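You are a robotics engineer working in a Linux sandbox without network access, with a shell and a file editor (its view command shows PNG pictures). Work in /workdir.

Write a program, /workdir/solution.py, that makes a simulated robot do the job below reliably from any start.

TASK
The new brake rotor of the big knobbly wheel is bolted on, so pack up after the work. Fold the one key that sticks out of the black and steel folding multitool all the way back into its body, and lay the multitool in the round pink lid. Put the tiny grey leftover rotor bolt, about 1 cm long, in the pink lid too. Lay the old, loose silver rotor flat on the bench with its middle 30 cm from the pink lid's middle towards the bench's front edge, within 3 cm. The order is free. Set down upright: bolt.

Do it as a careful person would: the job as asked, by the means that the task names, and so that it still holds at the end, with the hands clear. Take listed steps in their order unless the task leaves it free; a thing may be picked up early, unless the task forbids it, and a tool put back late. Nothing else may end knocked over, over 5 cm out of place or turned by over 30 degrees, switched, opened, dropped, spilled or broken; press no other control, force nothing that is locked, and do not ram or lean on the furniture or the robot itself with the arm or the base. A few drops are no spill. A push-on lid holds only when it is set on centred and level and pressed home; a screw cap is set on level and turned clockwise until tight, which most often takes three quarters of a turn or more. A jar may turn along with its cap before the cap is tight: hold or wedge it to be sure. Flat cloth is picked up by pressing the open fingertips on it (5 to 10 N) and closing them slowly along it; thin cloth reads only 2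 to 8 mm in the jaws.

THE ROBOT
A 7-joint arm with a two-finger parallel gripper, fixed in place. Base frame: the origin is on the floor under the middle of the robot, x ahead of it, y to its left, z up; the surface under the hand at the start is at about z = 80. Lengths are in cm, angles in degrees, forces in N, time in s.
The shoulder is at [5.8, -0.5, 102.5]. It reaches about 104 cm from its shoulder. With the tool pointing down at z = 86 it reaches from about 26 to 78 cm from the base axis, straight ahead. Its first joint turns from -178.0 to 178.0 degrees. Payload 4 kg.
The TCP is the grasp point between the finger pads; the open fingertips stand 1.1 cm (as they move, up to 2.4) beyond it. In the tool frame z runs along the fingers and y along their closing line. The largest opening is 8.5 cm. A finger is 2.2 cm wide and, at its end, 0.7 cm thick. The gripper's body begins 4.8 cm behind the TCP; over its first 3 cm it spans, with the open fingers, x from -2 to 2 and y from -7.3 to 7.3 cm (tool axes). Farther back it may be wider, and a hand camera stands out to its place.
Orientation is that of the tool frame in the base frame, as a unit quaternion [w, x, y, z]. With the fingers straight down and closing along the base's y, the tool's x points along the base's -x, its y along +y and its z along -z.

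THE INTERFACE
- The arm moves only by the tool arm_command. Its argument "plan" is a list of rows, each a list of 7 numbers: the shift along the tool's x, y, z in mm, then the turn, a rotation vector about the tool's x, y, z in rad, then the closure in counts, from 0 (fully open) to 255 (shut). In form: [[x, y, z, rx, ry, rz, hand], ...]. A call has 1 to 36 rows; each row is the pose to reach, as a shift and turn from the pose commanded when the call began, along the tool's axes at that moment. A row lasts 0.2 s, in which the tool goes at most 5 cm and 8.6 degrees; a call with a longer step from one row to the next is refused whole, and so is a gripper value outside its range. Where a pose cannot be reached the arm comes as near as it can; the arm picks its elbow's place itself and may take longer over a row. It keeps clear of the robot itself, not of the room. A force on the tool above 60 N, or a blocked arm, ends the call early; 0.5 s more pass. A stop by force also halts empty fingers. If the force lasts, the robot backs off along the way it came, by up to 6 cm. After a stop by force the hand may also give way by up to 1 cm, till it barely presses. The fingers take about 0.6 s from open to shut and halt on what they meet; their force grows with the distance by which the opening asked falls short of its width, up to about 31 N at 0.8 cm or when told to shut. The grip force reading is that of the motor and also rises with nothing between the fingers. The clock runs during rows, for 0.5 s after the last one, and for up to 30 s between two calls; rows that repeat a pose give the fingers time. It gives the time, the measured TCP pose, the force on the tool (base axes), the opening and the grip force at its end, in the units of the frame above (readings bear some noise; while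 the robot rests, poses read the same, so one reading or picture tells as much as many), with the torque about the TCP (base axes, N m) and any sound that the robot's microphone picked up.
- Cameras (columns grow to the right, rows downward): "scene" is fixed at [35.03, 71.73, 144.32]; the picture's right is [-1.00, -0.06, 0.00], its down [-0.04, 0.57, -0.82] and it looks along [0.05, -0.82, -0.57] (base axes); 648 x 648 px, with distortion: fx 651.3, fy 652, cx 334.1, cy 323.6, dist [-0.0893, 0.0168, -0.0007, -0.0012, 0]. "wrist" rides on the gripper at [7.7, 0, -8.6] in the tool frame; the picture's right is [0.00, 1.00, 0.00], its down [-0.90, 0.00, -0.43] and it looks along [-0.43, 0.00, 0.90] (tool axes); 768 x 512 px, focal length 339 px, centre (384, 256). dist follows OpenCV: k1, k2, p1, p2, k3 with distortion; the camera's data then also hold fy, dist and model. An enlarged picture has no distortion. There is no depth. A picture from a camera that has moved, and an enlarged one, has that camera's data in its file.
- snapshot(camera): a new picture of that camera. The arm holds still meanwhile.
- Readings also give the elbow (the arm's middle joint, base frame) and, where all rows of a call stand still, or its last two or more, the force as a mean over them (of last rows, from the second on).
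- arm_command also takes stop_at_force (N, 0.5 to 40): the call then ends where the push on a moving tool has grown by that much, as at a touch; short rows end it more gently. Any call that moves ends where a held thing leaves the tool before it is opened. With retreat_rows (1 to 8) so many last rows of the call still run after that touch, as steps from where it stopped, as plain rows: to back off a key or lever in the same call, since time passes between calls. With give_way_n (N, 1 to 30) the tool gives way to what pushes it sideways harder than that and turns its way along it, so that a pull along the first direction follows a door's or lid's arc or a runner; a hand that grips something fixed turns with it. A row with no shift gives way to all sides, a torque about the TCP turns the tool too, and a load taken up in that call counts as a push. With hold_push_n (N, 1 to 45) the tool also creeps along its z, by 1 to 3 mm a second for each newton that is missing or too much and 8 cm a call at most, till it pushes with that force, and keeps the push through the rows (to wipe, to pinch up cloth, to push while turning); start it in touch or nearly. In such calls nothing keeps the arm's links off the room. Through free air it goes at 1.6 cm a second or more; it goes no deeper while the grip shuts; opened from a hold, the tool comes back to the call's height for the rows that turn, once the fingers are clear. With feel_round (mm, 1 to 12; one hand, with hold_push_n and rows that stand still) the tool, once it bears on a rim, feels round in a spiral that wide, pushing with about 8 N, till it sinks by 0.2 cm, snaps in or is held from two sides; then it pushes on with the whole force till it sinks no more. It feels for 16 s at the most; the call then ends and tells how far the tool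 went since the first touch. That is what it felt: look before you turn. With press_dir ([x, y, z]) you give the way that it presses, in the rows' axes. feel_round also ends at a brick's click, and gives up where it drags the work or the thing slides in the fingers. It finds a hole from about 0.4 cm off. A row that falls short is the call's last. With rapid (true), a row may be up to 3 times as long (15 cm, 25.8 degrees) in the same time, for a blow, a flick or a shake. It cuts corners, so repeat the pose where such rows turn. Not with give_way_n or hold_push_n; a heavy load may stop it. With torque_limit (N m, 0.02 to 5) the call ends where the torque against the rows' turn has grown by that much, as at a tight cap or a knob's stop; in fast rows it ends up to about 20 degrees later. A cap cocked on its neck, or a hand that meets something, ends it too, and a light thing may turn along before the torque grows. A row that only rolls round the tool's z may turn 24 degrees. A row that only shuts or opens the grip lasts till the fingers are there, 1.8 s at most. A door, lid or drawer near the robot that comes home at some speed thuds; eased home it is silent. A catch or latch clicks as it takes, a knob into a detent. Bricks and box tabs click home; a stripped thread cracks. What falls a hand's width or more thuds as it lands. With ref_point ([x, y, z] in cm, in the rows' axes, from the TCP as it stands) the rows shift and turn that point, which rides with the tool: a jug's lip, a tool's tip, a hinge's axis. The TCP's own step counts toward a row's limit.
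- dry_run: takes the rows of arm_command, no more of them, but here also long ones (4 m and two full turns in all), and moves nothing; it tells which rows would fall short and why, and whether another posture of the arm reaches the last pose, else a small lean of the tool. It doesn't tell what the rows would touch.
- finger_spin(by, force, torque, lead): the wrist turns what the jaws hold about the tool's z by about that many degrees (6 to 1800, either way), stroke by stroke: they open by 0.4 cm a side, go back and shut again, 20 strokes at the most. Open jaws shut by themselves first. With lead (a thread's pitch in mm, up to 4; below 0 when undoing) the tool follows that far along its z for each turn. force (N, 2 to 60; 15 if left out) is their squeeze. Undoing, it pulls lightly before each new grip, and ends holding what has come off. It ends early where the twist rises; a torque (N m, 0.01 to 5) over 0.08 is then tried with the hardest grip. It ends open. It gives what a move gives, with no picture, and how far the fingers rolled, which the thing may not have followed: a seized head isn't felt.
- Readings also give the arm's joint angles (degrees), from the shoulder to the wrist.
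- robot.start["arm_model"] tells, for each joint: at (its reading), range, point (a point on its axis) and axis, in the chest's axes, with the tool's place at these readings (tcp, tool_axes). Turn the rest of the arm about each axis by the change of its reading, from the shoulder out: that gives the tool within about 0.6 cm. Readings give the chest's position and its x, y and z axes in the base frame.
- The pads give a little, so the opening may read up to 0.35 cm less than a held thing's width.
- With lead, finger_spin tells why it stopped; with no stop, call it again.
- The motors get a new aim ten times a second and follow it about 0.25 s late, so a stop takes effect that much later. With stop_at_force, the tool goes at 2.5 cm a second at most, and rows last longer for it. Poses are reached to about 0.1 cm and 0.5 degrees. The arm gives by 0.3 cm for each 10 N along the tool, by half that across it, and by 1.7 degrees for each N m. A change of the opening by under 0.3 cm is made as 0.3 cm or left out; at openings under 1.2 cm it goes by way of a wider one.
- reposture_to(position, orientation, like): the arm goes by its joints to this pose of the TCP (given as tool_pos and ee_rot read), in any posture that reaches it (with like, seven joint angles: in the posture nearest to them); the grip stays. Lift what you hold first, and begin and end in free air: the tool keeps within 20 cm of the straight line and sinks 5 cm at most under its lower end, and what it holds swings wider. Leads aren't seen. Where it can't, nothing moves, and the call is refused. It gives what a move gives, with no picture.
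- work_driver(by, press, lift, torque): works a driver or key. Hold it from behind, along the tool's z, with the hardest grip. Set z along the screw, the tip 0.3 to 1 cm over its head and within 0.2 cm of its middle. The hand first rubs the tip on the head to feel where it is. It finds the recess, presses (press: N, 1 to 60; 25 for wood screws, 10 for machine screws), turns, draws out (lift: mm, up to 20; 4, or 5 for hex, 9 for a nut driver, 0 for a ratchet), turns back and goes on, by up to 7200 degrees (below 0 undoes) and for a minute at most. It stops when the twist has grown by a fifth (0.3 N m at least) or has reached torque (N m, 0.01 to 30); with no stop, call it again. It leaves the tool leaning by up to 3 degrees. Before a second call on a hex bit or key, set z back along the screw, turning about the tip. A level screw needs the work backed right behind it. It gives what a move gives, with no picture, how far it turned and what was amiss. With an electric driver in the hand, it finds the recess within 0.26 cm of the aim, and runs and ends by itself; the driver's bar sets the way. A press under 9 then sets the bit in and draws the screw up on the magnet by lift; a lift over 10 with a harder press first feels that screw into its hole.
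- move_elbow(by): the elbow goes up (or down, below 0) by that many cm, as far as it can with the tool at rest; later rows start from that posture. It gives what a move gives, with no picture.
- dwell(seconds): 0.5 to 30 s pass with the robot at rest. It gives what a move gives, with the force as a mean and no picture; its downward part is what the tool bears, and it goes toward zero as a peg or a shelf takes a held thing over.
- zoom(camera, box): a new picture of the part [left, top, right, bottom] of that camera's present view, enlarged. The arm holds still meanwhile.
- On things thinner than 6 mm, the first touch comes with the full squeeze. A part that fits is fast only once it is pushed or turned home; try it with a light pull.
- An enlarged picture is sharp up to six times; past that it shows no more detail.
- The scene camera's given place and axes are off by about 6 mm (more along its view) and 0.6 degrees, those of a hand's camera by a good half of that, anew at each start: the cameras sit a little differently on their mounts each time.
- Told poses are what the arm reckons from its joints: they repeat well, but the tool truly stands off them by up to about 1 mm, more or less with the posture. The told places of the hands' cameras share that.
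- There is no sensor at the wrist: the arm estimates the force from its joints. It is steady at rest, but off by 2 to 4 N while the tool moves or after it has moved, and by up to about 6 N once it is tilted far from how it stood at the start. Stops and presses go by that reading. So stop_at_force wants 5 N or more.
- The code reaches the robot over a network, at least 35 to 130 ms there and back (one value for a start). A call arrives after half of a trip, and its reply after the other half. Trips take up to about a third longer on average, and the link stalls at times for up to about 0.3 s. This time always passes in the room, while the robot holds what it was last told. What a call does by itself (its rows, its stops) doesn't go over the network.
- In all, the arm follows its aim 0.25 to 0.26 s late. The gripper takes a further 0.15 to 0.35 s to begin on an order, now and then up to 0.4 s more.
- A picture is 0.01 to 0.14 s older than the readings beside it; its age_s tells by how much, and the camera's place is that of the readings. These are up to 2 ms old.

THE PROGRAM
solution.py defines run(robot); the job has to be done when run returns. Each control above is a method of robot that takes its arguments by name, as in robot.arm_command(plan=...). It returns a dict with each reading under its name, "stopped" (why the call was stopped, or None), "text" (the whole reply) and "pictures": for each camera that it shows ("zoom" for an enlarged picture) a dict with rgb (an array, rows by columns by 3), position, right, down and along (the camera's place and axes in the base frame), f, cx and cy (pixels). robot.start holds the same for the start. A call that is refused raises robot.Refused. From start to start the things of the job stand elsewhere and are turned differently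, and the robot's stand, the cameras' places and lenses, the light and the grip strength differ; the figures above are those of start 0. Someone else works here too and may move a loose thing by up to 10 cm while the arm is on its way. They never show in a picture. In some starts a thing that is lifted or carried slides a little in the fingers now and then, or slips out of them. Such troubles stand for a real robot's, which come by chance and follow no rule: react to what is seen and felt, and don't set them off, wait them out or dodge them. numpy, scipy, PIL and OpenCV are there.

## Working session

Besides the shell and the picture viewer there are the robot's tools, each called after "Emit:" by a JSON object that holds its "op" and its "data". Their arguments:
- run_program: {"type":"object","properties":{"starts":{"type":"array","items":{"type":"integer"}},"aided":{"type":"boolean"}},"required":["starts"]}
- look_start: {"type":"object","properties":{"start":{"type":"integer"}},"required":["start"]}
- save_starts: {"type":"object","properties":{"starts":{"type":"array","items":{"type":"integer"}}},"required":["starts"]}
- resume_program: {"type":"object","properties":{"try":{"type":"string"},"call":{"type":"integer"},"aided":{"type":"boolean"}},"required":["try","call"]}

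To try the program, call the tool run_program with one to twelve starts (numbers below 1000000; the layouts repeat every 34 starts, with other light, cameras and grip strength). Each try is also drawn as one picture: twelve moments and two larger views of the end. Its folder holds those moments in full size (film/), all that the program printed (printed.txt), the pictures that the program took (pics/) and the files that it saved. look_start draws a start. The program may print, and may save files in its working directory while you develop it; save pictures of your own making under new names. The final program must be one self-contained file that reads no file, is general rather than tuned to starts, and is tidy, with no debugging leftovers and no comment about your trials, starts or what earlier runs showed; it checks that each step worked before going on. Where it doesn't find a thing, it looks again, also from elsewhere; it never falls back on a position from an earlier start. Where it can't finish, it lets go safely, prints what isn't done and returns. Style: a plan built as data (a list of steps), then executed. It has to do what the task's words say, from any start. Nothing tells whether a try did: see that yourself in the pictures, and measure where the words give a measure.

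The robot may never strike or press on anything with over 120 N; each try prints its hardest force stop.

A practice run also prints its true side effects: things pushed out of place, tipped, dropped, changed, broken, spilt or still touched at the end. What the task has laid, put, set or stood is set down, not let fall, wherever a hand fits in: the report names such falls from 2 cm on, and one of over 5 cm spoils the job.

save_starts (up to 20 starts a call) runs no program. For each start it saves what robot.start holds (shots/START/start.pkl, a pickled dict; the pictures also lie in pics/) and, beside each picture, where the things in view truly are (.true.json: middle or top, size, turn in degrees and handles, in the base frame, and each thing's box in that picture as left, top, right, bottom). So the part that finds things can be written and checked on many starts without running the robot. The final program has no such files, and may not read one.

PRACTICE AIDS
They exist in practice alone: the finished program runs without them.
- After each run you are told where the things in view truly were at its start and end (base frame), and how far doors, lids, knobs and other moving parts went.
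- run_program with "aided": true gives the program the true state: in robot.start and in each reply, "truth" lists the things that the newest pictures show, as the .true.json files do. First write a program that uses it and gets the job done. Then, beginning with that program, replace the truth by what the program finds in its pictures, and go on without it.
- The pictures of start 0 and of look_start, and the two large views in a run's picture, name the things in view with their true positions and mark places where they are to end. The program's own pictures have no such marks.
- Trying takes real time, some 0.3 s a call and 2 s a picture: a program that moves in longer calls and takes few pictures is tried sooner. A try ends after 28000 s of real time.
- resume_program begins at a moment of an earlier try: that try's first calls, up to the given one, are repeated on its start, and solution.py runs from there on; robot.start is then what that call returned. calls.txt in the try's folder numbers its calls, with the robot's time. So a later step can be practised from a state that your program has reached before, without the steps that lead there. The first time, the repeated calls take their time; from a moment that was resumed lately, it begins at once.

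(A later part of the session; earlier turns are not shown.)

View /tmp/m_a.png

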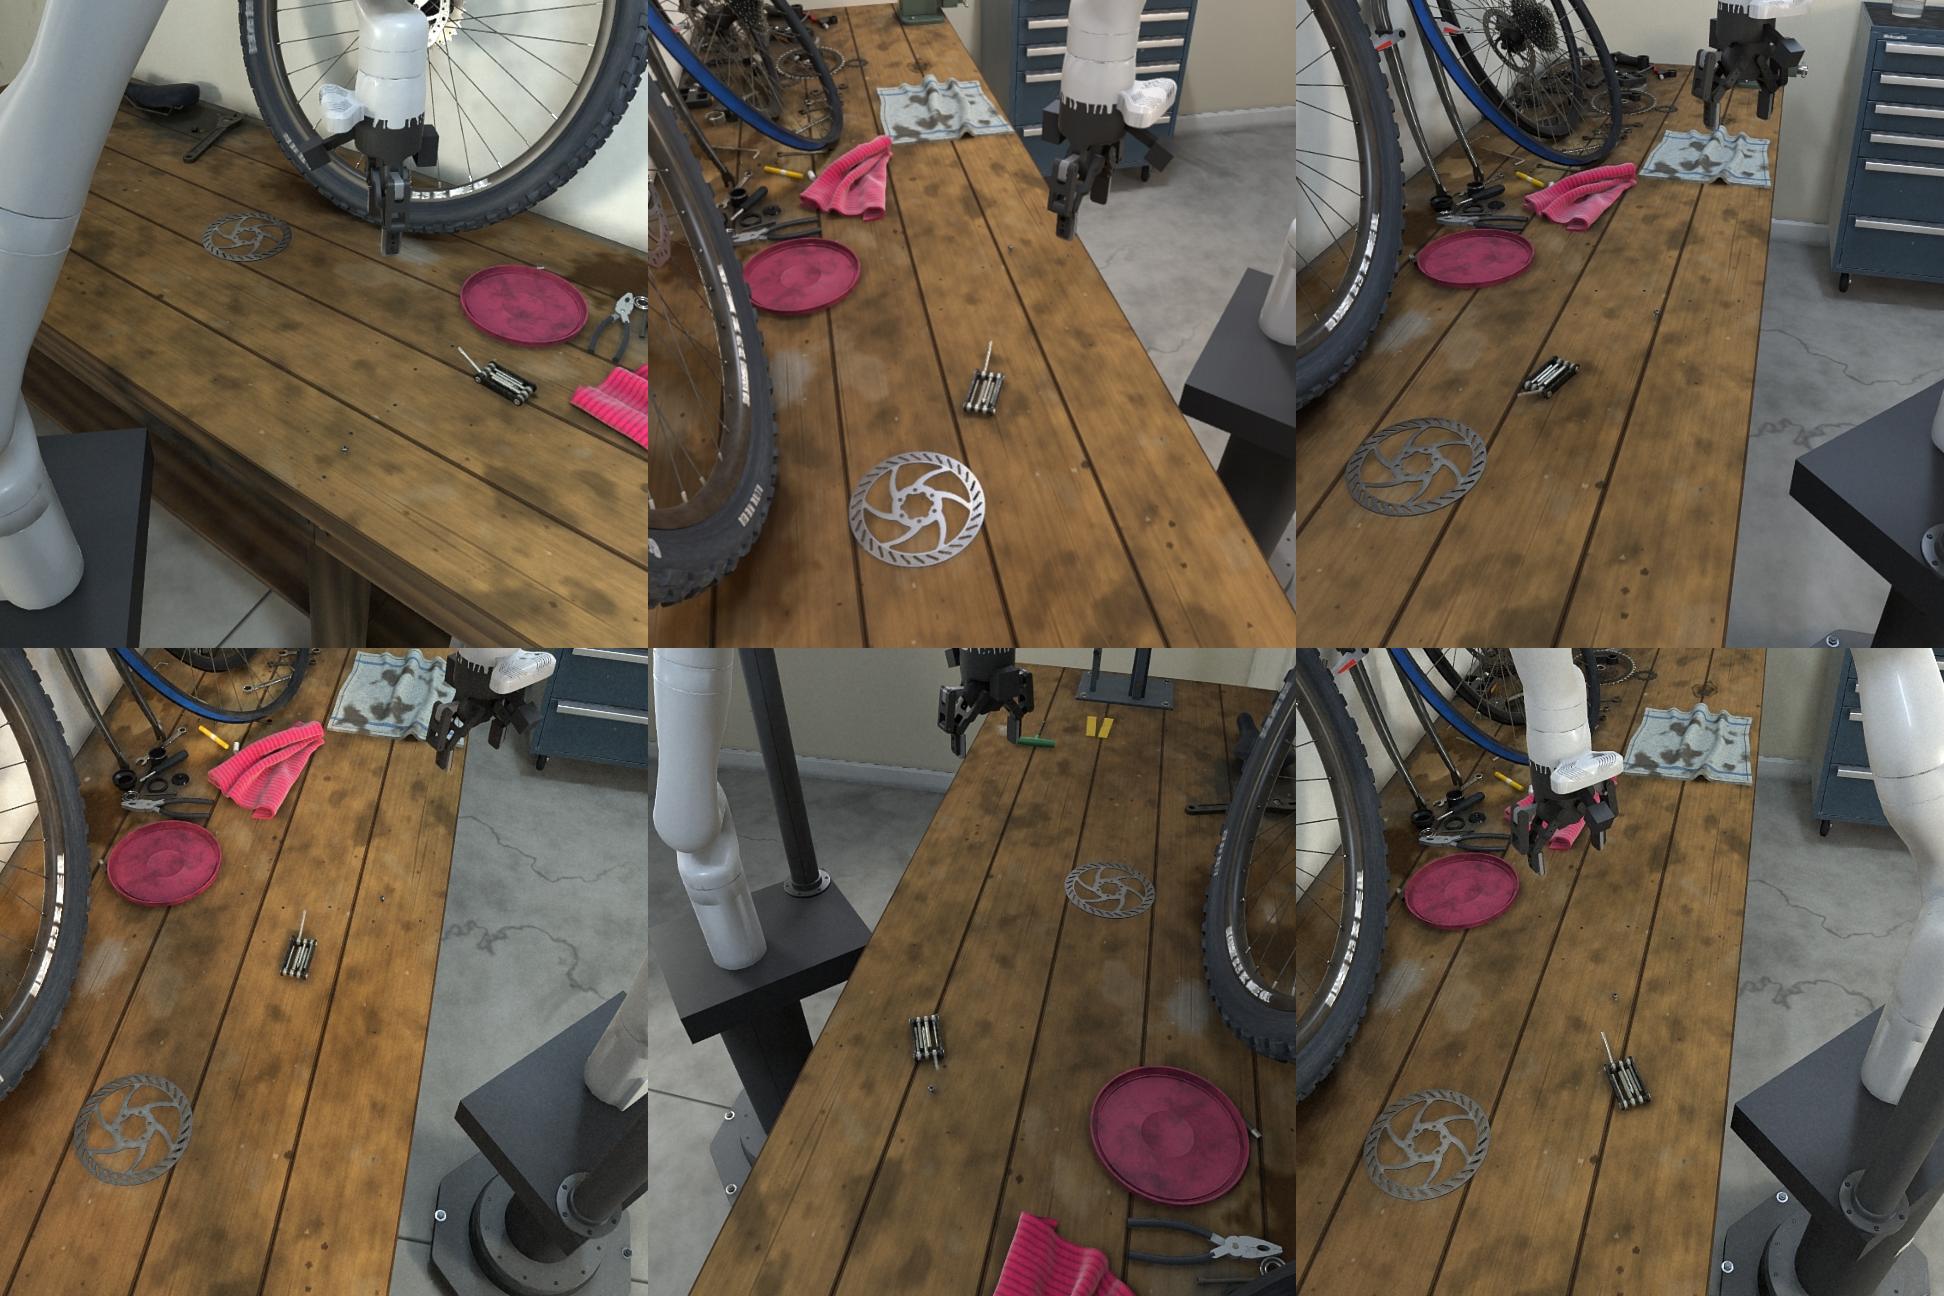

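View /tmp/m_w.png

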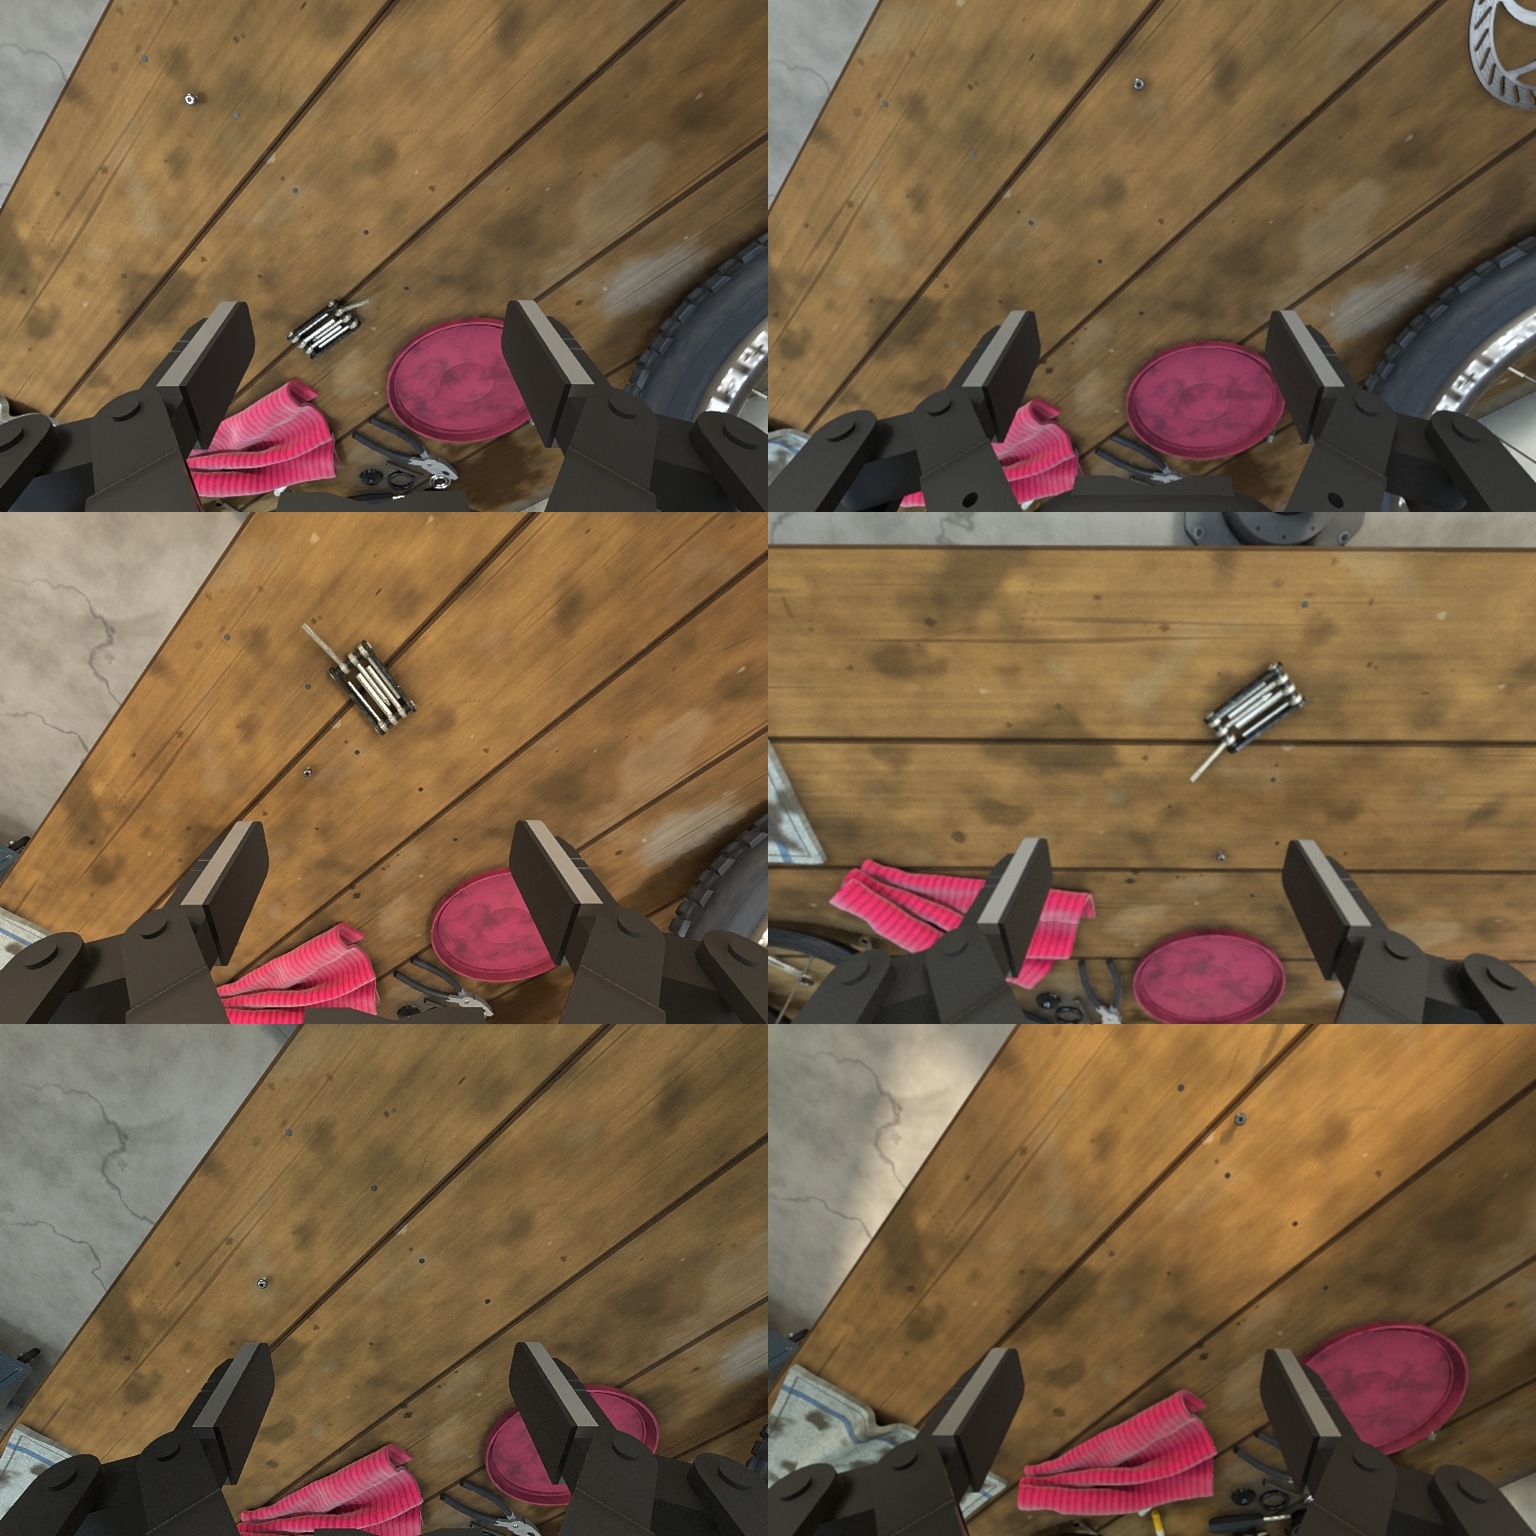

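```bash
mkdir -p /workdir/dev && cd /workdir && cat > dev/base.py <<'E'
import time
import numpy as np, cv2
from scipy.spatial.transform import Rotation as Rot

def unit(v):
    v=np.asarray(v,float); return v/np.linalg.norm(v)
def hv(a):
    a=np.radians(a); return np.array([np.cos(a),np.sin(a),0.])
def frame(heading,lean=0.):
    """heading: direction (deg) of tool -x on the bench; lean>0: fingers point forward along heading"""
    f=hv(heading); up=np.array([0,0,1.]); y=np.cross(up,f); t=np.radians(lean)
    z=-up*np.cos(t)+f*np.sin(t)
    return np.column_stack([np.cross(y,z),y,z])
class Arm:
    def __init__(s,robot):
        s.r=robot; s.hand=0; s.take(robot.start)
    def take(s,r):
        s.last=r; s.p=np.array(r['tool_pos'],float); q=r['ee_rot']
        s.R=Rot.from_quat([q[1],q[2],q[3],q[0]]).as_matrix(); return r
    def rows(s,poses,step=4.0,turn=7.0):
        out=[]; p0,R0=s.p,s.R
        for p,R in poses:
            rv=Rot.from_matrix(R0.T@R).as_rotvec()
            n=int(max(1,np.ceil(np.linalg.norm(p-p0)/step),np.ceil(np.degrees(np.linalg.norm(rv))/turn)))
            for i in range(1,n+1):
                out.append((p0+(p-p0)*i/n,R0@Rot.from_rotvec(rv*i/n).as_matrix()))
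            p0,R0=p,R
        return out
    def plan(s,poses):
        return [[*map(float,s.R.T@(p-s.p)*10),*map(float,Rot.from_matrix(s.R.T@R).as_rotvec()),int(s.hand)] for p,R in poses]
    def path(s,poses,step=4.0,turn=7.0,hold=0,**kw):
        poses=s.rows([(np.array(p,float),R) for p,R in poses],step,turn); poses+=[poses[-1]]*hold
        while poses:
            r=s.take(s.r.arm_command(plan=s.plan(poses[:36]),**kw)); poses=poses[36:]
            if r['stopped']: break
        return r
    def go(s,p,R=None,**kw):
        return s.path([(p,s.R if R is None else R)],**kw)
    def grip(s,c,n=2):
        s.hand=c
        return s.take(s.r.arm_command(plan=[[0,0,0,0,0,0,int(c)]]*n))
    def show(s,tag=''):
        r=s.last
        print(tag,'t',r['time'],'p',r['tool_pos'],'F',r['wrist_force'],'T',r['ft_torque'],'op',r['opening'],'gf',r['grasp_force'],'stop',r['stopped'],'q',r['joint angles'])
def save(name,pic):
    cv2.imwrite(name+'.png',pic['rgb'][:,:,::-1])
def proj(pic,P):
    d=np.asarray(P,float)-pic['position']; x=d@pic['right']/(d@pic['along']); y=d@pic['down']/(d@pic['along'])
    if 'dist' in pic:
        k1,k2,p1,p2,k3=pic['dist']; r2=x*x+y*y; k=1+k1*r2+k2*r2*r2+k3*r2**3
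        x,y=x*k+2*p1*x*y+p2*(r2+2*x*x),y*k+p1*(r2+2*y*y)+2*p2*x*y
    return np.stack([pic['f']*x+pic['cx'],pic.get('fy',pic['f'])*y+pic['cy']],-1)
def zoomat(robot,cam,pic,P,half):
    u,v=proj(pic,P); h,w=pic['rgb'].shape[:2]
    u=np.clip(u,half,w-half); v=np.clip(v,half,h-half)
    return robot.zoom(camera=cam,box=[int(u-half),int(v-half),int(u+half),int(v+half)])['pictures']['zoom']
def truth(r):
    t=r['truth']
    if isinstance(t,dict): t=t.get('things',t)
    return {x['name']:x for x in t}
E
cat > dev/e1.py <<'E'
def run(robot):
    a=Arm(robot)
    print(type(robot.start['truth']), str(robot.start['truth'])[:300])
    T=truth(robot.start)
    m=np.array(T['folding multitool']['centre']); yaw=T['folding multitool']['yaw']
    b=np.array(T['spare bolt']['centre']); ro=np.array(T['slotted brake rotor']['centre'])
    sc=robot.start['pictures']['scene']
    t0=time.time()
    r=a.go(m+[0,0,8],frame(40)); print(time.time()-t0); print(r['text']); print(r.keys(), r['pictures'].keys())
    t0=time.time()
    w=robot.snapshot(camera='wrist')['pictures']['wrist']; print(time.time()-t0)
    t0=time.time()
    z=zoomat(robot,'wrist',w,m,130); print(time.time()-t0, z['rgb'].shape,{k:v for k,v in z.items() if k!='rgb'})
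    z=zoomat(robot,'scene',sc,m,54)
    z=zoomat(robot,'scene',sc,m+[0,0,18],140)
    a.go(b+[0,0,10],frame(0)); a.show()
    r=a.go(b+[0,0,5],frame(0,0)); a.show()
    w=robot.snapshot(camera='wrist')['pictures']['wrist']
    z=zoomat(robot,'wrist',w,b,43)
    z=zoomat(robot,'scene',sc,b,54)
    a.go(b+[0,0,15],frame(0)); 
    r=a.go(ro+[0,0,12],frame(45,0)); a.show()
    w=robot.snapshot(camera='wrist')['pictures']['wrist']
    z=zoomat(robot,'wrist',w,ro,150)
    for c in (0,32,64,96,128,160,192,224,240,255):
        a.grip(c,3); a.show(str(c))
    print(robot.dry_run(plan=[[-200,0,0,0,0,0,0]]))
E
cat dev/base.py dev/e1.py > solution.py
```

```text
(no output)
```

Emit:
{"op": "run_program", "data": {"starts": [1], "aided": true}}

```text
start 1: the program ran to its end; ended at 26 s after 25 calls; force stops 0; side effects: none; picture: runs/003_start1/film.png
truly, at the start (base frame, cm): star key middle [62.0, 20.6, 81.4], turned to 152.0 degrees (shut 0.0, open 180.0); folding multitool middle [65.4, 17.8, 80.7], turned 130.0 degrees; pink lid top [73.8, 34.5, 80.2], turned -45.0 degrees; spare bolt middle [42.2, 9.0, 80.5], turned 21.0 degrees; slotted brake rotor middle [31.8, 60.1, 80.1], turned -45.0 degrees; front bench boards top [28.3, 35.4, 80.0], turned -45.0 degrees; cross-head key middle [64.5, 19.3, 80.7], turned to -0.0 degrees (shut 0.0, open 180.0); three millimetre key middle [65.2, 20.1, 80.7], turned to -0.0 degrees (shut 0.0, open 180.0); five millimetre key middle [66.0, 16.6, 80.7], turned to -0.0 degrees (shut 0.0, open 180.0); thinnest hex key middle [65.7, 15.2, 80.7], turned to -0.0 degrees (shut 0.0, open 180.0); four millimetre key middle [67.0, 17.1, 80.7], turned to -0.0 degrees (shut 0.0, open 180.0); pink tub lid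 middle [73.8, 34.5, 80.6], turned -45.0 degrees; cable adjuster middle [79.2, 43.8, 80.4], turned 177.0 degrees; combination pliers middle [86.1, 28.6, 80.5], turned -128.0 degrees; pliers handle middle [87.1, 27.1, 80.5], turned to 0.0 degrees (shut 0.0, open 32.0)
truly, at the end (base frame, cm): star key middle [62.0, 20.6, 81.4], turned to 152.0 degrees (shut 0.0, open 180.0); folding multitool middle [65.4, 17.8, 80.7], turned 130.0 degrees; pink lid top [73.8, 34.5, 80.2], turned -45.0 degrees; spare bolt middle [42.2, 9.0, 80.5], turned 21.0 degrees; slotted brake rotor middle [31.8, 60.1, 80.1], turned -45.0 degrees; front bench boards top [28.3, 35.4, 80.0], turned -45.0 degrees; rotor bolt middle [58.0, 66.5, 115.4], turned -43.0 degrees; rotor bolt middle [59.5, 65.0, 115.3], turned -43.0 degrees; rotor bolt middle [57.6, 67.6, 117.3], turned -43.0 degrees; wavy brake rotor middle [59.1, 66.0, 117.3], turned -43.0 degrees; rotor bolt middle [60.8, 64.6, 117.1], turned -43.0 degrees; rotor bolt middle [58.8, 67.1, 119.1], turned -43.0 degrees; rotor bolt middle [60.4, 65.6, 119.0], turned -43.0 degrees; mountain bike wheel middle [61.0, 68.1, 116.5], turned -43.0 degrees; mountain bike axle middle [62.1, 69.2, 116.0], turned to -0.0 degrees (shut 0.0, open 360.0); wheel cassette middle [64.9, 72.3, 114.9], turned to 0.0 degrees (shut 0.0, open 360.0)
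truly, parts that move: star key turns from 0 (shut) to 180 (open) degrees: 152 at the start, 152 to 152 on the way, 152 at the end; cross-head key turns from 0 (shut) to 180 (open) degrees: -0 at the start, -0 to -0 on the way, -0 at the end; three millimetre key turns from 0 (shut) to 180 (open) degrees: -0 at the start, -0 to -0 on the way, -0 at the end; five millimetre key turns from 0 (shut) to 180 (open) degrees: -0 at the start, -0 to -0 on the way, -0 at the end; thinnest hex key turns from 0 (shut) to 180 (open) degrees: -0 at the start, -0 to -0 on the way, -0 at the end; four millimetre key turns from 0 (shut) to 180 (open) degrees: -0 at the start, -0 to -0 on the way, -0 at the end; pliers handle turns from 0 (shut) to 32 (open) degrees: 0 at the start, 0 to 0 on the way, 0 at the end; wheel cassette turns from 0 (shut) to 360 (open) degrees: 0 at the start, 0 to 0 on the way, 0 at the end
40.7, 50.7, 92.1, 139.2]
192 t 21.9 p [31.9, 60.12, 91.97] F [-0.3, 0.1, 1.2] T [-0.16, -0.1, 0.22] op 2.11 gf 0.1 stop None q [51.5, 64.1, -59.5, 40.7, 50.7, 92.2, 139.2]
224 t 23.4 p [31.9, 60.12, 91.97] F [0.1, 0.0, 1.0] T [-0.15, -0.05, 0.22] op 0.99 gf 0.0 stop None q [51.5, 64.1, -59.5, 40.7, 50.7, 92.2, 139.2]
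240 t 24.8 p [31.9, 60.12, 91.97] F [-0.2, 0.0, 1.2] T [-0.14, -0.08, 0.21] op 0.43 gf 0.1 stop None q [51.5, 64.1, -59.5, 40.7, 50.7, 92.2, 139.2]
255 t 26.2 p [31.9, 60.12, 91.97] F [-0.1, -0.1, 0.8] T [-0.13, -0.07, 0.21] op 0.0 gf 30.1 stop None q [51.5, 64.1, -59.5, 40.7, 50.7, 92.2, 139.2]
{'stopped': None, 'text': 'would fall short: row 1 (row 1: joint 4 at its end (1 is at the shoulder); short by 14.4 cm and 0.0 degrees; no clear posture reaches the last pose from here)', 'would fall short': 'row 1 (row 1: joint 4 at its end (1 is at the shoulder); short by 14.4 cm and 0.0 degrees; no clear posture reaches the last pose from here)', 'truth': [{'name': 'star key', 'centre': [62.0, 20.6, 81.4], 'moves': 'turns', 'axis': [-0.77, -0.64, 0.0], 'pivot': [62.8, 19.6, 80.7], 'now': 152.0, 'shut_open': [0.0, 180.0]}, {'name': 'folding multitool', 'centre': [65.4, 17.8, 80.7], 'size': [7.6, 3.9, 1.4], 'yaw': 130.0, 'tilt': 0, 'foot_top_z': [80.0, 81.4]}, {'name': 'pink lid', 'top': [73.8, 34.5, 80.2], 'size': [12.0, 12.0], 'yaw': -45.0}, {'name': 'spare bolt', 'centre': [42.2, 9.0, 80.5], 'size': [0.9, 0.9, 1.1], 'yaw': 21.0, 'tilt': 0, 'foot_top_z': [80.0, 81.1]}, {'name': 'slotted brake rotor', 'centre': [31.8, 60.1, 80.1], 'size': [16.0, 16.0, 0.2], 'yaw': -45.0, 'tilt': 0, 'foot_top_z': [80.0, 80.2]}, {'name': 'front bench boards', 'top': [28.3, 35.4, 80.0], 'size': [124.0, 28.0], 'yaw': -45.0}, {'name': 'wavy brake rotor', 'centre': [59.1, 66.0, 117.3], 'size': [16.0, 16.0, 0.2], 'yaw': -43.0, 'tilt': 75, 'foot_top_z': [109.5, 125.0]}, {'name': 'rotor bolt', 'centre': [60.4, 65.6, 119.0], 'size': [0.9, 0.9, 1.1], 'yaw': -43.0, 'tilt': 75, 'foot_top_z': [118.4, 119.6]}, {'name': 'mountain bike wheel', 'centre': [61.0, 68.1, 116.5], 'size': [74.6, 74.6, 9.4], 'yaw': -43.0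, 'tilt': 75, 'foot_top_z': [79.2, 153.7]}, {'name': 'wheel cassette', 'centre': [64.9, 72.3, 114.9], 'moves': 'turns', 'axis': [0.66, 0.7, -0.27], 'pivot': [65.1, 72.4, 114.8], 'now': 0.0, 'shut_open': [0.0, 360.0]}, {'name': 'adjustable spanner', 'centre': [25.4, 101.7, 80.6], 'size': [24.9, 5.5, 1.4], 'yaw': -116.0, 'tilt': 1, 'foot_top_z': [79.8, 81.5]}], 'pictures': {}}
```

```bash
cd /workdir/runs/003_start1 && ls . pics film && cut -c1-420 printed.txt | head -60; cat calls.txt | cut -c1-150 | head -30
```

```text
.:
calls.txt
film
film.png
pics
printed.txt
solution.py

film:
00_0s.png
01_0s.png
02_6s.png
03_6s.png
04_11s.png
05_11s.png
06_17s.png
07_17s.png
08_23s.png
09_23s.png
10_26s.png
11_26s.png

pics:
000_scene.json
000_scene.png
000_wrist.json
000_wrist.png
002_wrist.json
002_wrist.png
003_zoom.json
003_zoom.png
004_zoom.json
004_zoom.png
005_zoom.json
005_zoom.png
009_wrist.json
009_wrist.png
010_zoom.json
010_zoom.png
011_zoom.json
011_zoom.png
015_wrist.json
015_wrist.png
016_zoom.json
016_zoom.png
<class 'list'> [{'name': 'star key', 'centre': [62.0, 20.6, 81.4], 'moves': 'turns', 'axis': [-0.77, -0.64, 0.0], 'pivot': [62.8, 19.6, 80.7], 'now': 152.0, 'shut_open': [0.0, 180.0]}, {'name': 'folding multitool', 'centre': [65.4, 17.8, 80.7], 'size': [7.6, 3.9, 1.4], 'yaw': 130.0, 'tilt': 0, 'foot_top_z': [80.0,
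0.6488909721374512
time: 2.2
tool_pos: [65.43, 17.76, 88.71]
ee_rot: [0.001, -0.343, 0.939, 0.0]
wrist_force: [1.0, -0.2, 0.5]
ft_torque: [0.04, 0.19, 0.24]
opening: 8.53
grasp_force: 0.1
joint angles: [-5.7, 64.1, -66.0, 57.3, 55.5, 85.8, 175.3]
elbow: [43.28, -4.58, 121.4]
joints allow a turn about the tool's z of: [360.0, 0.0]
chest position: [0.0, -0.01, 102.49]
chest axes: [[1.0, 0.0, 0.0], [0.0, 1.0, 0.0], [0.0, 0.0, 1.0]]
dict_keys(['stopped', 'text', 'time', 'tool_pos', 'ee_rot', 'wrist_force', 'ft_torque', 'opening', 'grasp_force', 'joint angles', 'elbow', "joints allow a turn about the tool's z of", 'chest position', 'chest axes', 'truth', 'pictures']) dict_keys([])
0.5055921077728271
0.40405917167663574 (512, 768, 3) {'position': array([59.46, 12.79, 97.27]), 'right': array([-0.6433,  0.7656, -0.0026]), 'down': array([0.6898, 0.581 , 0.4318]), 'along': array([ 0.3322,  0.2761, -0.902 ]), 'f': 668.4, 'cx': 382.0, 'cy': 261.9, 'age_s': 0.023}
 t 4.8 p [42.11, 9.07, 90.54] F [1.4, 0.3, 1.0] T [-0.03, 0.32, -0.01] op 8.53 gf 0.1 stop None q [-31.9, 37.9, -70.3, 110.9, 41.3, 61.9, 123.3]
 t 6.0 p [42.22, 9.09, 85.47] F [-0.5, -1.5, 0.0] T [0.14, -0.07, 0.19] op 8.53 gf 0.0 stop None q [-28.8, 42.8, -65.6, 114.9, 48.5, 55.5, 118.4]
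 t 11.0 p [31.93, 60.15, 91.95] F [0.1, 0.9, 0.2] T [-0.09, 0.15, 0.0] op 8.53 gf 0.1 stop None q [51.8, 64.3, -59.4, 40.0, 50.7, 92.6, 139.5]
0 t 12.5 p [31.9, 60.12, 91.97] F [0.0, -0.3, 1.1] T [-0.11, -0.05, 0.21] op 8.53 gf 0.0 stop None q [51.5, 64.1, -59.5, 40.7, 50.7, 92.1, 139.2]
32 t 13.9 p [31.9, 60.12, 91.97] F [-0.2, -0.2, 1.3] T [-0.12, -0.09, 0.21] op 7.41 gf 0.0 stop None q [51.5, 64.1, -59.5, 40.7, 50.7, 92.2, 139.2]
64 t 15.3 p [31.9, 60.12, 91.97] F [-0.1, 0.0, 1.2] T [-0.15, -0.07, 0.21] op 6.39 gf 0.1 stop None q [51.5, 64.1, -59.5, 40.7, 50.7, 92.2, 139.2]
96 t 17.1 p [31.9, 60.12, 91.97] F [-0.3, 0.0, 1.2] T [-0.14, -0.1, 0.21] op 5.33 gf 0.1 stop None q [51.5, 64.1, -59.5, 40.7, 50.7, 92.2, 139.2]
128 t 18.7 p [31.9, 60.12, 91.97] F [-0.5, 0.0, 0.9] T [-0.14, -0.12, 0.21] op 4.19 gf 0.0 stop None q [51.5, 64.1, -59.5, 40.7, 50.7, 92.1, 139.2]
160 t 20.3 p [31.9, 60.12, 91.97] F [-0.3, 0.0, 1.2] T [-0.15, -0.1, 0.21] op 3.19 gf 0.0 stop None q [51.5, 64.1, -59.5, 40.7, 50.7, 92.1, 139.2]
192 t 21.9 p [31.9, 60.12, 91.97] F [-0.3, 0.1, 1.2] T [-0.16, -0.1, 0.22] op 2.11 gf 0.1 stop None q [51.5, 64.1, -59.5, 40.7, 50.7, 92.2, 139.2]
224 t 23.4 p [31.9, 60.12, 91.97] F [0.1, 0.0, 1.0] T [-0.15, -0.05, 0.22] op 0.99 gf 0.0 stop None q [51.5, 64.1, -59.5, 40.7, 50.7, 92.2, 139.2]
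240 t 24.8 p [31.9, 60.12, 91.97] F [-0.2, 0.0, 1.2] T [-0.14, -0.08, 0.21] op 0.43 gf 0.1 stop None q [51.5, 64.1, -59.5, 40.7, 50.7, 92.2, 139.2]
255 t 26.2 p [31.9, 60.12, 91.97] F [-0.1, -0.1, 0.8] T [-0.13, -0.07, 0.21] op 0.0 gf 30.1 stop None q [51.5, 64.1, -59.5, 40.7, 50.7, 92.2, 139.2]
{'stopped': None, 'text': 'would fall short: row 1 (row 1: joint 4 at its end (1 is at the shoulder); short by 14.4 cm and 0.0 degrees; no clear posture reaches the last pose from here)', 'would fall short': 'row 1 (row 1: joint 4 at its end (1 is at the shoulder); short by 14.4 cm and 0.0 degrees; no clear posture reaches the last pose from here)', 'truth': [{'name': 'star key', 'centre': [62.0, 20.6, 81.4], 'moves'
1 2.2 s arm_command
2 2.3 s snapshot
3 2.5 s zoom
4 2.6 s zoom
5 2.7 s zoom
6 4.8 s arm_command
7 6.0 s arm_command
8 6.1 s snapshot
9 6.2 s zoom
10 6.3 s zoom
11 7.6 s arm_command
12 11.0 s arm_command
13 11.1 s snapshot
14 11.2 s zoom
15 12.5 s arm_command
16 13.9 s arm_command
17 15.3 s arm_command
18 17.1 s arm_command
19 18.7 s arm_command
20 20.3 s arm_command
21 21.9 s arm_command
22 23.4 s arm_command
23 24.8 s arm_command
24 26.2 s arm_command
25 26.4 s dry_run
```

```bash
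cd /workdir/runs/003_start1/pics && python3 -c "
import cv2,numpy as np
ims=[cv2.imread(f) for f in ['002_wrist.png','003_zoom.png','004_zoom.png','005_zoom.png','010_zoom.png','011_zoom.png','009_wrist.png','016_zoom.png']]
print([i.shape for i in ims])
ims=[cv2.resize(i,(int(i.shape[1]*512/i.shape[0]),512)) for i in ims]
def row(l):
    r=np.hstack(l); return np.pad(r,((0,0),(0,1792-r.shape[1]),(0,0)))
cv2.imwrite('/tmp/a.png',np.vstack([row([ims[0],ims[1]]),row([ims[4],ims[2],ims[3]]),row([ims[6],ims[7]])]))
"; cat 010_zoom.json; cat 011_zoom.json
```

```text
[(512, 768, 3), (512, 768, 3), (648, 648, 3), (648, 648, 3), (512, 768, 3), (648, 648, 3), (512, 768, 3), (512, 768, 3)]
{"position": [34.46, 8.99, 94.05], "right": [-0.0052, 1.0, 0.0032], "down": [0.9024, 0.0033, 0.4309], "along": [0.4308, 0.0051, -0.9024], "f": 2020.8, "cx": 401.9, "cy": 113.1, "age_s": 0.043}{"position": [33.8, -46.61, 146.62], "right": [0.9911, -0.1332, 0.0], "down": [-0.083, -0.6173, -0.7823], "along": [0.1042, 0.7754, -0.6229], "f": 4127.2, "cx": 282.0, "cy": -483.1, "age_s": 0.023}
```

View /tmp/a.png

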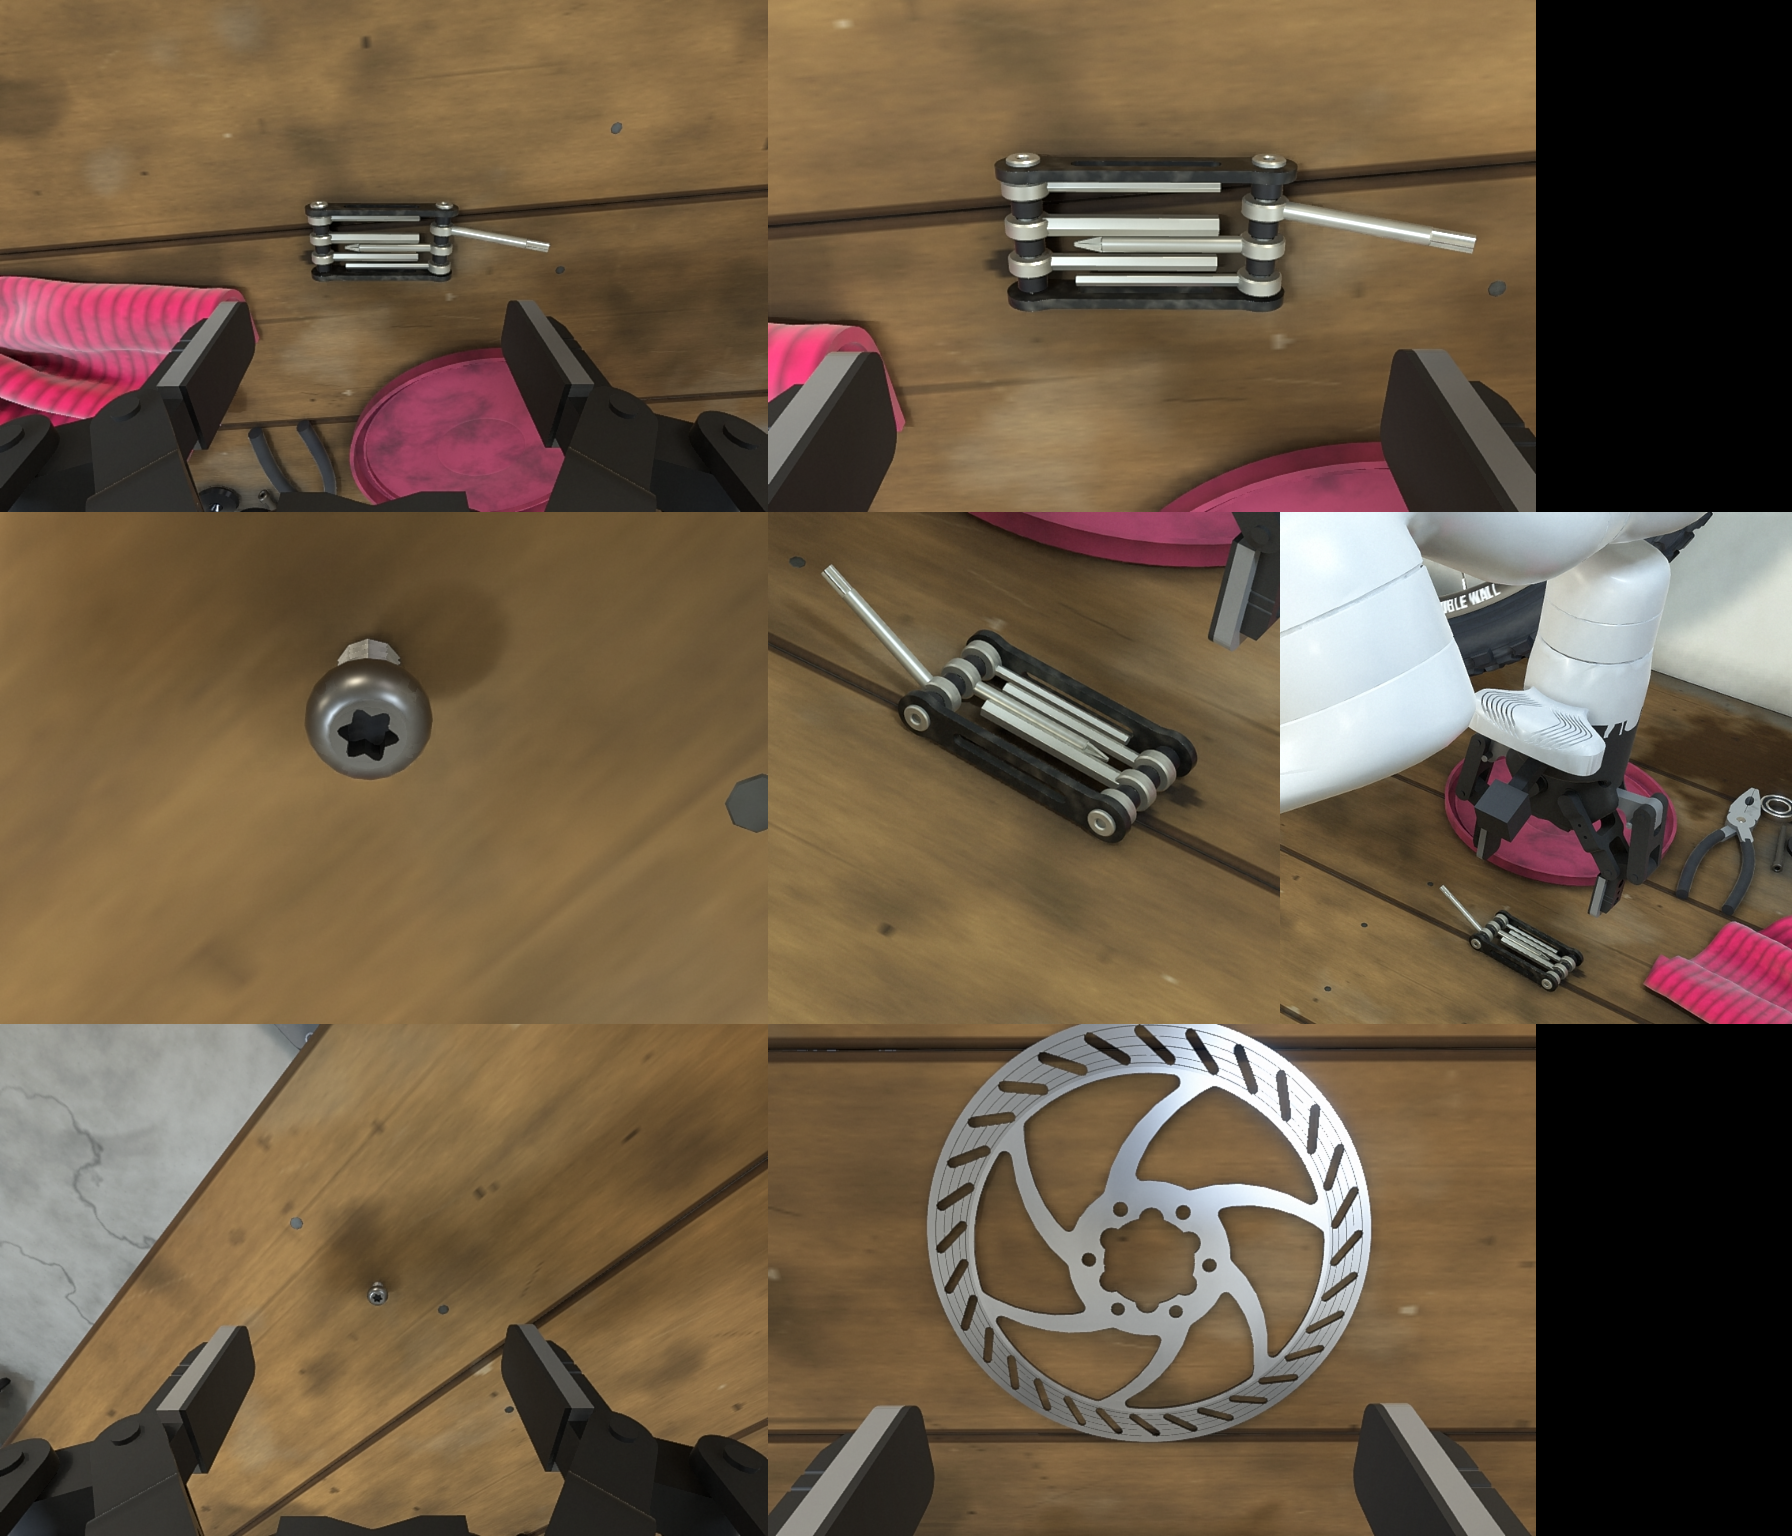

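```bash
cd /workdir && cat > dev/e2.py <<'E'
def cnt(w): return int(np.clip(round((8.5-w)/8.5*255),0,255))
def st(a,tag):
    T=truth(a.last); m=T.get('folding multitool',{}); k=T.get('star key',{})
    r=a.last
    print(tag,'p',r['tool_pos'],'F',r['wrist_force'],'T',r['ft_torque'],'op',r['opening'],'gf',r['grasp_force'],r['stopped'],'| key',k.get('now'),m.get('centre'),m.get('yaw'),m.get('tilt'))
def run(robot):
    a=Arm(robot); T=truth(robot.start); sc=robot.start['pictures']['scene']
    m=np.array(T['folding multitool']['centre']); yaw=T['folding multitool']['yaw']; piv=np.array(T['star key']['pivot'])
    e1=hv(yaw); up=np.array([0,0,1.]); H=yaw+180
    k=lambda th: -np.cos(np.radians(th))*e1+np.sin(np.radians(th))*up
    a.hand=cnt(2.5)
    L0=25
    p=piv+3.6*k(152)+[0,0,0.5]
    a.go(p+[0,0,8],frame(H,L0)); st(a,'above')
    w=robot.snapshot(camera='wrist')['pictures']['wrist']
    a.go(p,frame(H,L0),step=1.5); st(a,'at')
    zoomat(robot,'scene',sc,m+[0,0,5],90)
    a.grip(255); st(a,'grip')
    robot.snapshot(camera='wrist')
    R0=frame(H,L0); e2=np.cross(up,e1)
    for ang in (10,20,30,45,60,75):
        Q=Rot.from_rotvec(-e2*np.radians(ang)).as_matrix()
        a.go(piv+[0,0,0.2]+Q@(p-piv),Q@R0,turn=4); st(a,'rot%d'%ang)
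    zoomat(robot,'scene',sc,m+[0,0,5],90)
    robot.snapshot(camera='wrist')
    a.grip(cnt(2.5)); st(a,'open')
    a.go(a.p-6*a.R[:,2]); st(a,'back')
    zoomat(robot,'scene',sc,m+[0,0,5],90)
E
cat dev/base.py dev/e2.py > solution.py
cat > dev/mont.py <<'E'
import sys,cv2,numpy as np
out=sys.argv[1]; H=int(sys.argv[2]); W=int(sys.argv[3]); fs=sys.argv[4:]
ims=[cv2.imread(f) for f in fs]
ims=[cv2.resize(i,(int(i.shape[1]*H/i.shape[0]),H),interpolation=cv2.INTER_AREA) for i in ims]
for i,f in zip(ims,fs): cv2.putText(i,'/'.join(f.split('/')[-3:])[-40:],(2,12),0,0.4,(255,255,255),1)
rows=[[]]
for i in ims:
    if sum(x.shape[1] for x in rows[-1])+i.shape[1]>W and rows[-1]: rows.append([])
    rows[-1].append(i)
rows=[np.hstack(r) for r in rows]; w=max(r.shape[1] for r in rows)
cv2.imwrite(out,np.vstack([np.pad(r,((0,0),(0,w-r.shape[1]),(0,0))) for r in rows]))
E
```

```text
(no output)
```

Emit:
{"op": "run_program", "data": {"starts": [9], "aided": true}}

```text
start 9: the program ran to its end; ended at 16 s after 17 calls; force stops 0; side effects: none; picture: runs/004_start9/film.png
truly, at the start (base frame, cm): star key middle [44.2, 18.3, 81.4], turned to 152.0 degrees (shut 0.0, open 180.0); folding multitool middle [47.2, 21.6, 80.7], turned -143.0 degrees; pink lid top [77.3, 38.1, 80.2], turned -45.0 degrees; spare bolt middle [55.2, 14.9, 80.5], turned -25.0 degrees; slotted brake rotor middle [35.3, 63.7, 80.1], turned -45.0 degrees; front bench boards top [31.8, 38.9, 80.0], turned -45.0 degrees; four millimetre key middle [47.9, 23.2, 80.7], turned to -0.0 degrees (shut 0.0, open 180.0); five millimetre key middle [48.3, 22.1, 80.7], turned to -0.0 degrees (shut 0.0, open 180.0); thinnest hex key middle [49.7, 21.8, 80.7], turned to -0.0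 degrees (shut 0.0, open 180.0); cross-head key middle [45.6, 20.7, 80.7], turned to -0.0 degrees (shut 0.0, open 180.0); three millimetre key middle [44.8, 21.5, 80.7], turned to -0.0 degrees (shut 0.0, open 180.0); pink tub lid middle [77.3, 38.1, 80.6], turned -45.0 degrees
truly, at the end (base frame, cm): star key middle [45.3, 19.2, 82.2], turned to 78.7 degrees (shut 0.0, open 180.0); folding multitool middle [47.1, 21.6, 80.7], turned -143.0 degrees; pink lid top [77.3, 38.1, 80.2], turned -45.0 degrees; slotted brake rotor middle [35.3, 63.7, 80.1], turned -45.0 degrees; front bench boards top [31.8, 38.9, 80.0], turned -45.0 degrees; cross-head key middle [45.5, 20.7, 80.7], turned to -0.0 degrees (shut 0.0, open 180.0); three millimetre key middle [44.7, 21.5, 80.7], turned to -0.0 degrees (shut 0.0, open 180.0); five millimetre key middle [48.2, 22.1, 80.7], turned to -0.0 degrees (shut 0.0, open 180.0); four millimetre key middle [47.8, 23.1, 80.7], turned to -0.0 degrees (shut 0.0, open 180.0); thinnest hex key middle [49.6, 21.8, 80.7], turned to -0.0 degrees (shut 0.0, open 180.0); pink tub lid middle [77.3, 38.1, 80.6], turned -45.0 degrees; pink rag middle [89.4, 9.0, 81.4], its own corners [[79.1, 19.8, 80.3], [95.0, 0.5, 80.3], [98.2, -2.4, 80.6], [92.8, 21.7, 80.5]], 38% lying open; combination pliers middle [89.6, 32.1, 80.5], turned -128.0 degrees
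truly, parts that move: star key turns from 0 (shut) to 180 (open) degrees: 152 at the start, 78.7 to 152.1 on the way, 78.7 at the end; four millimetre key turns from 0 (shut) to 180 (open) degrees: -0 at the start, -0 to -0 on the way, -0 at the end; five millimetre key turns from 0 (shut) to 180 (open) degrees: -0 at the start, -0 to -0 on the way, -0 at the end; thinnest hex key turns from 0 (shut) to 180 (open) degrees: -0 at the start, -0 to -0 on the way, -0 at the end; cross-head key turns from 0 (shut) to 180 (open) degrees: -0 at the start, -0 to -0 on the way, -0 at the end; three millimetre key turns from 0 (shut) to 180 (open) degrees: -0 at the start, -0 to -0 on the way, -0 at the end
above p [42.63, 17.14, 90.87] F [0.3, 0.4, -0.2] T [-0.08, 0.05, -0.13] op 2.49 gf 0.0 None | key 152.0 [47.2, 21.6, 80.7] -143.0 0
at p [42.69, 17.22, 82.91] F [1.4, -0.6, -0.7] T [-0.01, 0.22, -0.11] op 2.49 gf 0.0 None | key 152.0 [47.2, 21.6, 80.7] -143.0 0
grip p [42.64, 17.23, 82.9] F [1.2, 0.1, -0.8] T [-0.13, 0.17, -0.15] op 0.44 gf 36.3 None | key 152.1 [47.1, 21.6, 80.7] -143.0 0
rot10 p [43.07, 17.46, 83.66] F [-1.5, -0.8, -1.9] T [0.16, -0.28, -0.27] op 0.44 gf 35.9 None | key 144.5 [47.2, 21.6, 80.9] -143.0 2
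rot20 p [43.39, 17.84, 84.0] F [-1.6, -0.2, -0.3] T [0.07, -0.35, -0.16] op 0.44 gf 36.1 None | key 134.1 [47.2, 21.7, 80.8] -143.0 1
rot30 p [43.81, 18.02, 84.34] F [-2.2, -0.1, -0.3] T [0.03, -0.42, -0.08] op 0.44 gf 36.2 None | key 123.5 [47.1, 21.5, 80.8] -143.0 1
rot45 p [44.67, 18.72, 84.73] F [-0.7, -0.1, -0.3] T [0.01, -0.16, 0.06] op 0.44 gf 36.3 None | key 108.8 [47.2, 21.6, 80.8] -143.0 2
rot60 p [45.44, 19.22, 84.76] F [-1.9, -1.2, 0.8] T [0.09, -0.33, 0.16] op 0.44 gf 35.5 None | key 94.3 [47.2, 21.6, 80.8] -143.0 2
rot75 p [46.06, 19.77, 84.43] F [-2.7, -1.6, 1.2] T [0.09, -0.51, 0.24] op 0.44 gf 36.1 None | key 78.7 [47.1, 21.6, 80.8] -143.0 1
open p [46.06, 19.77, 84.43] F [-2.5, -1.3, 1.4] T [0.08, -0.48, 0.24] op 2.49 gf 0.1 None | key 78.7 [47.1, 21.6, 80.7] -143.0 0
back p [46.17, 19.91, 84.64] F [-1.6, -0.6, 1.0] T [-0.06, -0.38, 0.22] op 2.49 gf 0.0 None | key 78.7 [47.1, 21.6, 80.7] -143.0 0
```

```bash
cd /workdir && ls runs/004_start9/pics/*.png; python3 dev/mont.py /tmp/a.png 420 1700 $(ls runs/004_start9/pics/*.png | tail -n +3)
```

```text
runs/004_start9/pics/000_scene.png
runs/004_start9/pics/000_wrist.png
runs/004_start9/pics/002_wrist.png
runs/004_start9/pics/004_zoom.png
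runs/004_start9/pics/007_wrist.png
runs/004_start9/pics/015_zoom.png
runs/004_start9/pics/016_wrist.png
runs/004_start9/pics/019_zoom.png
```

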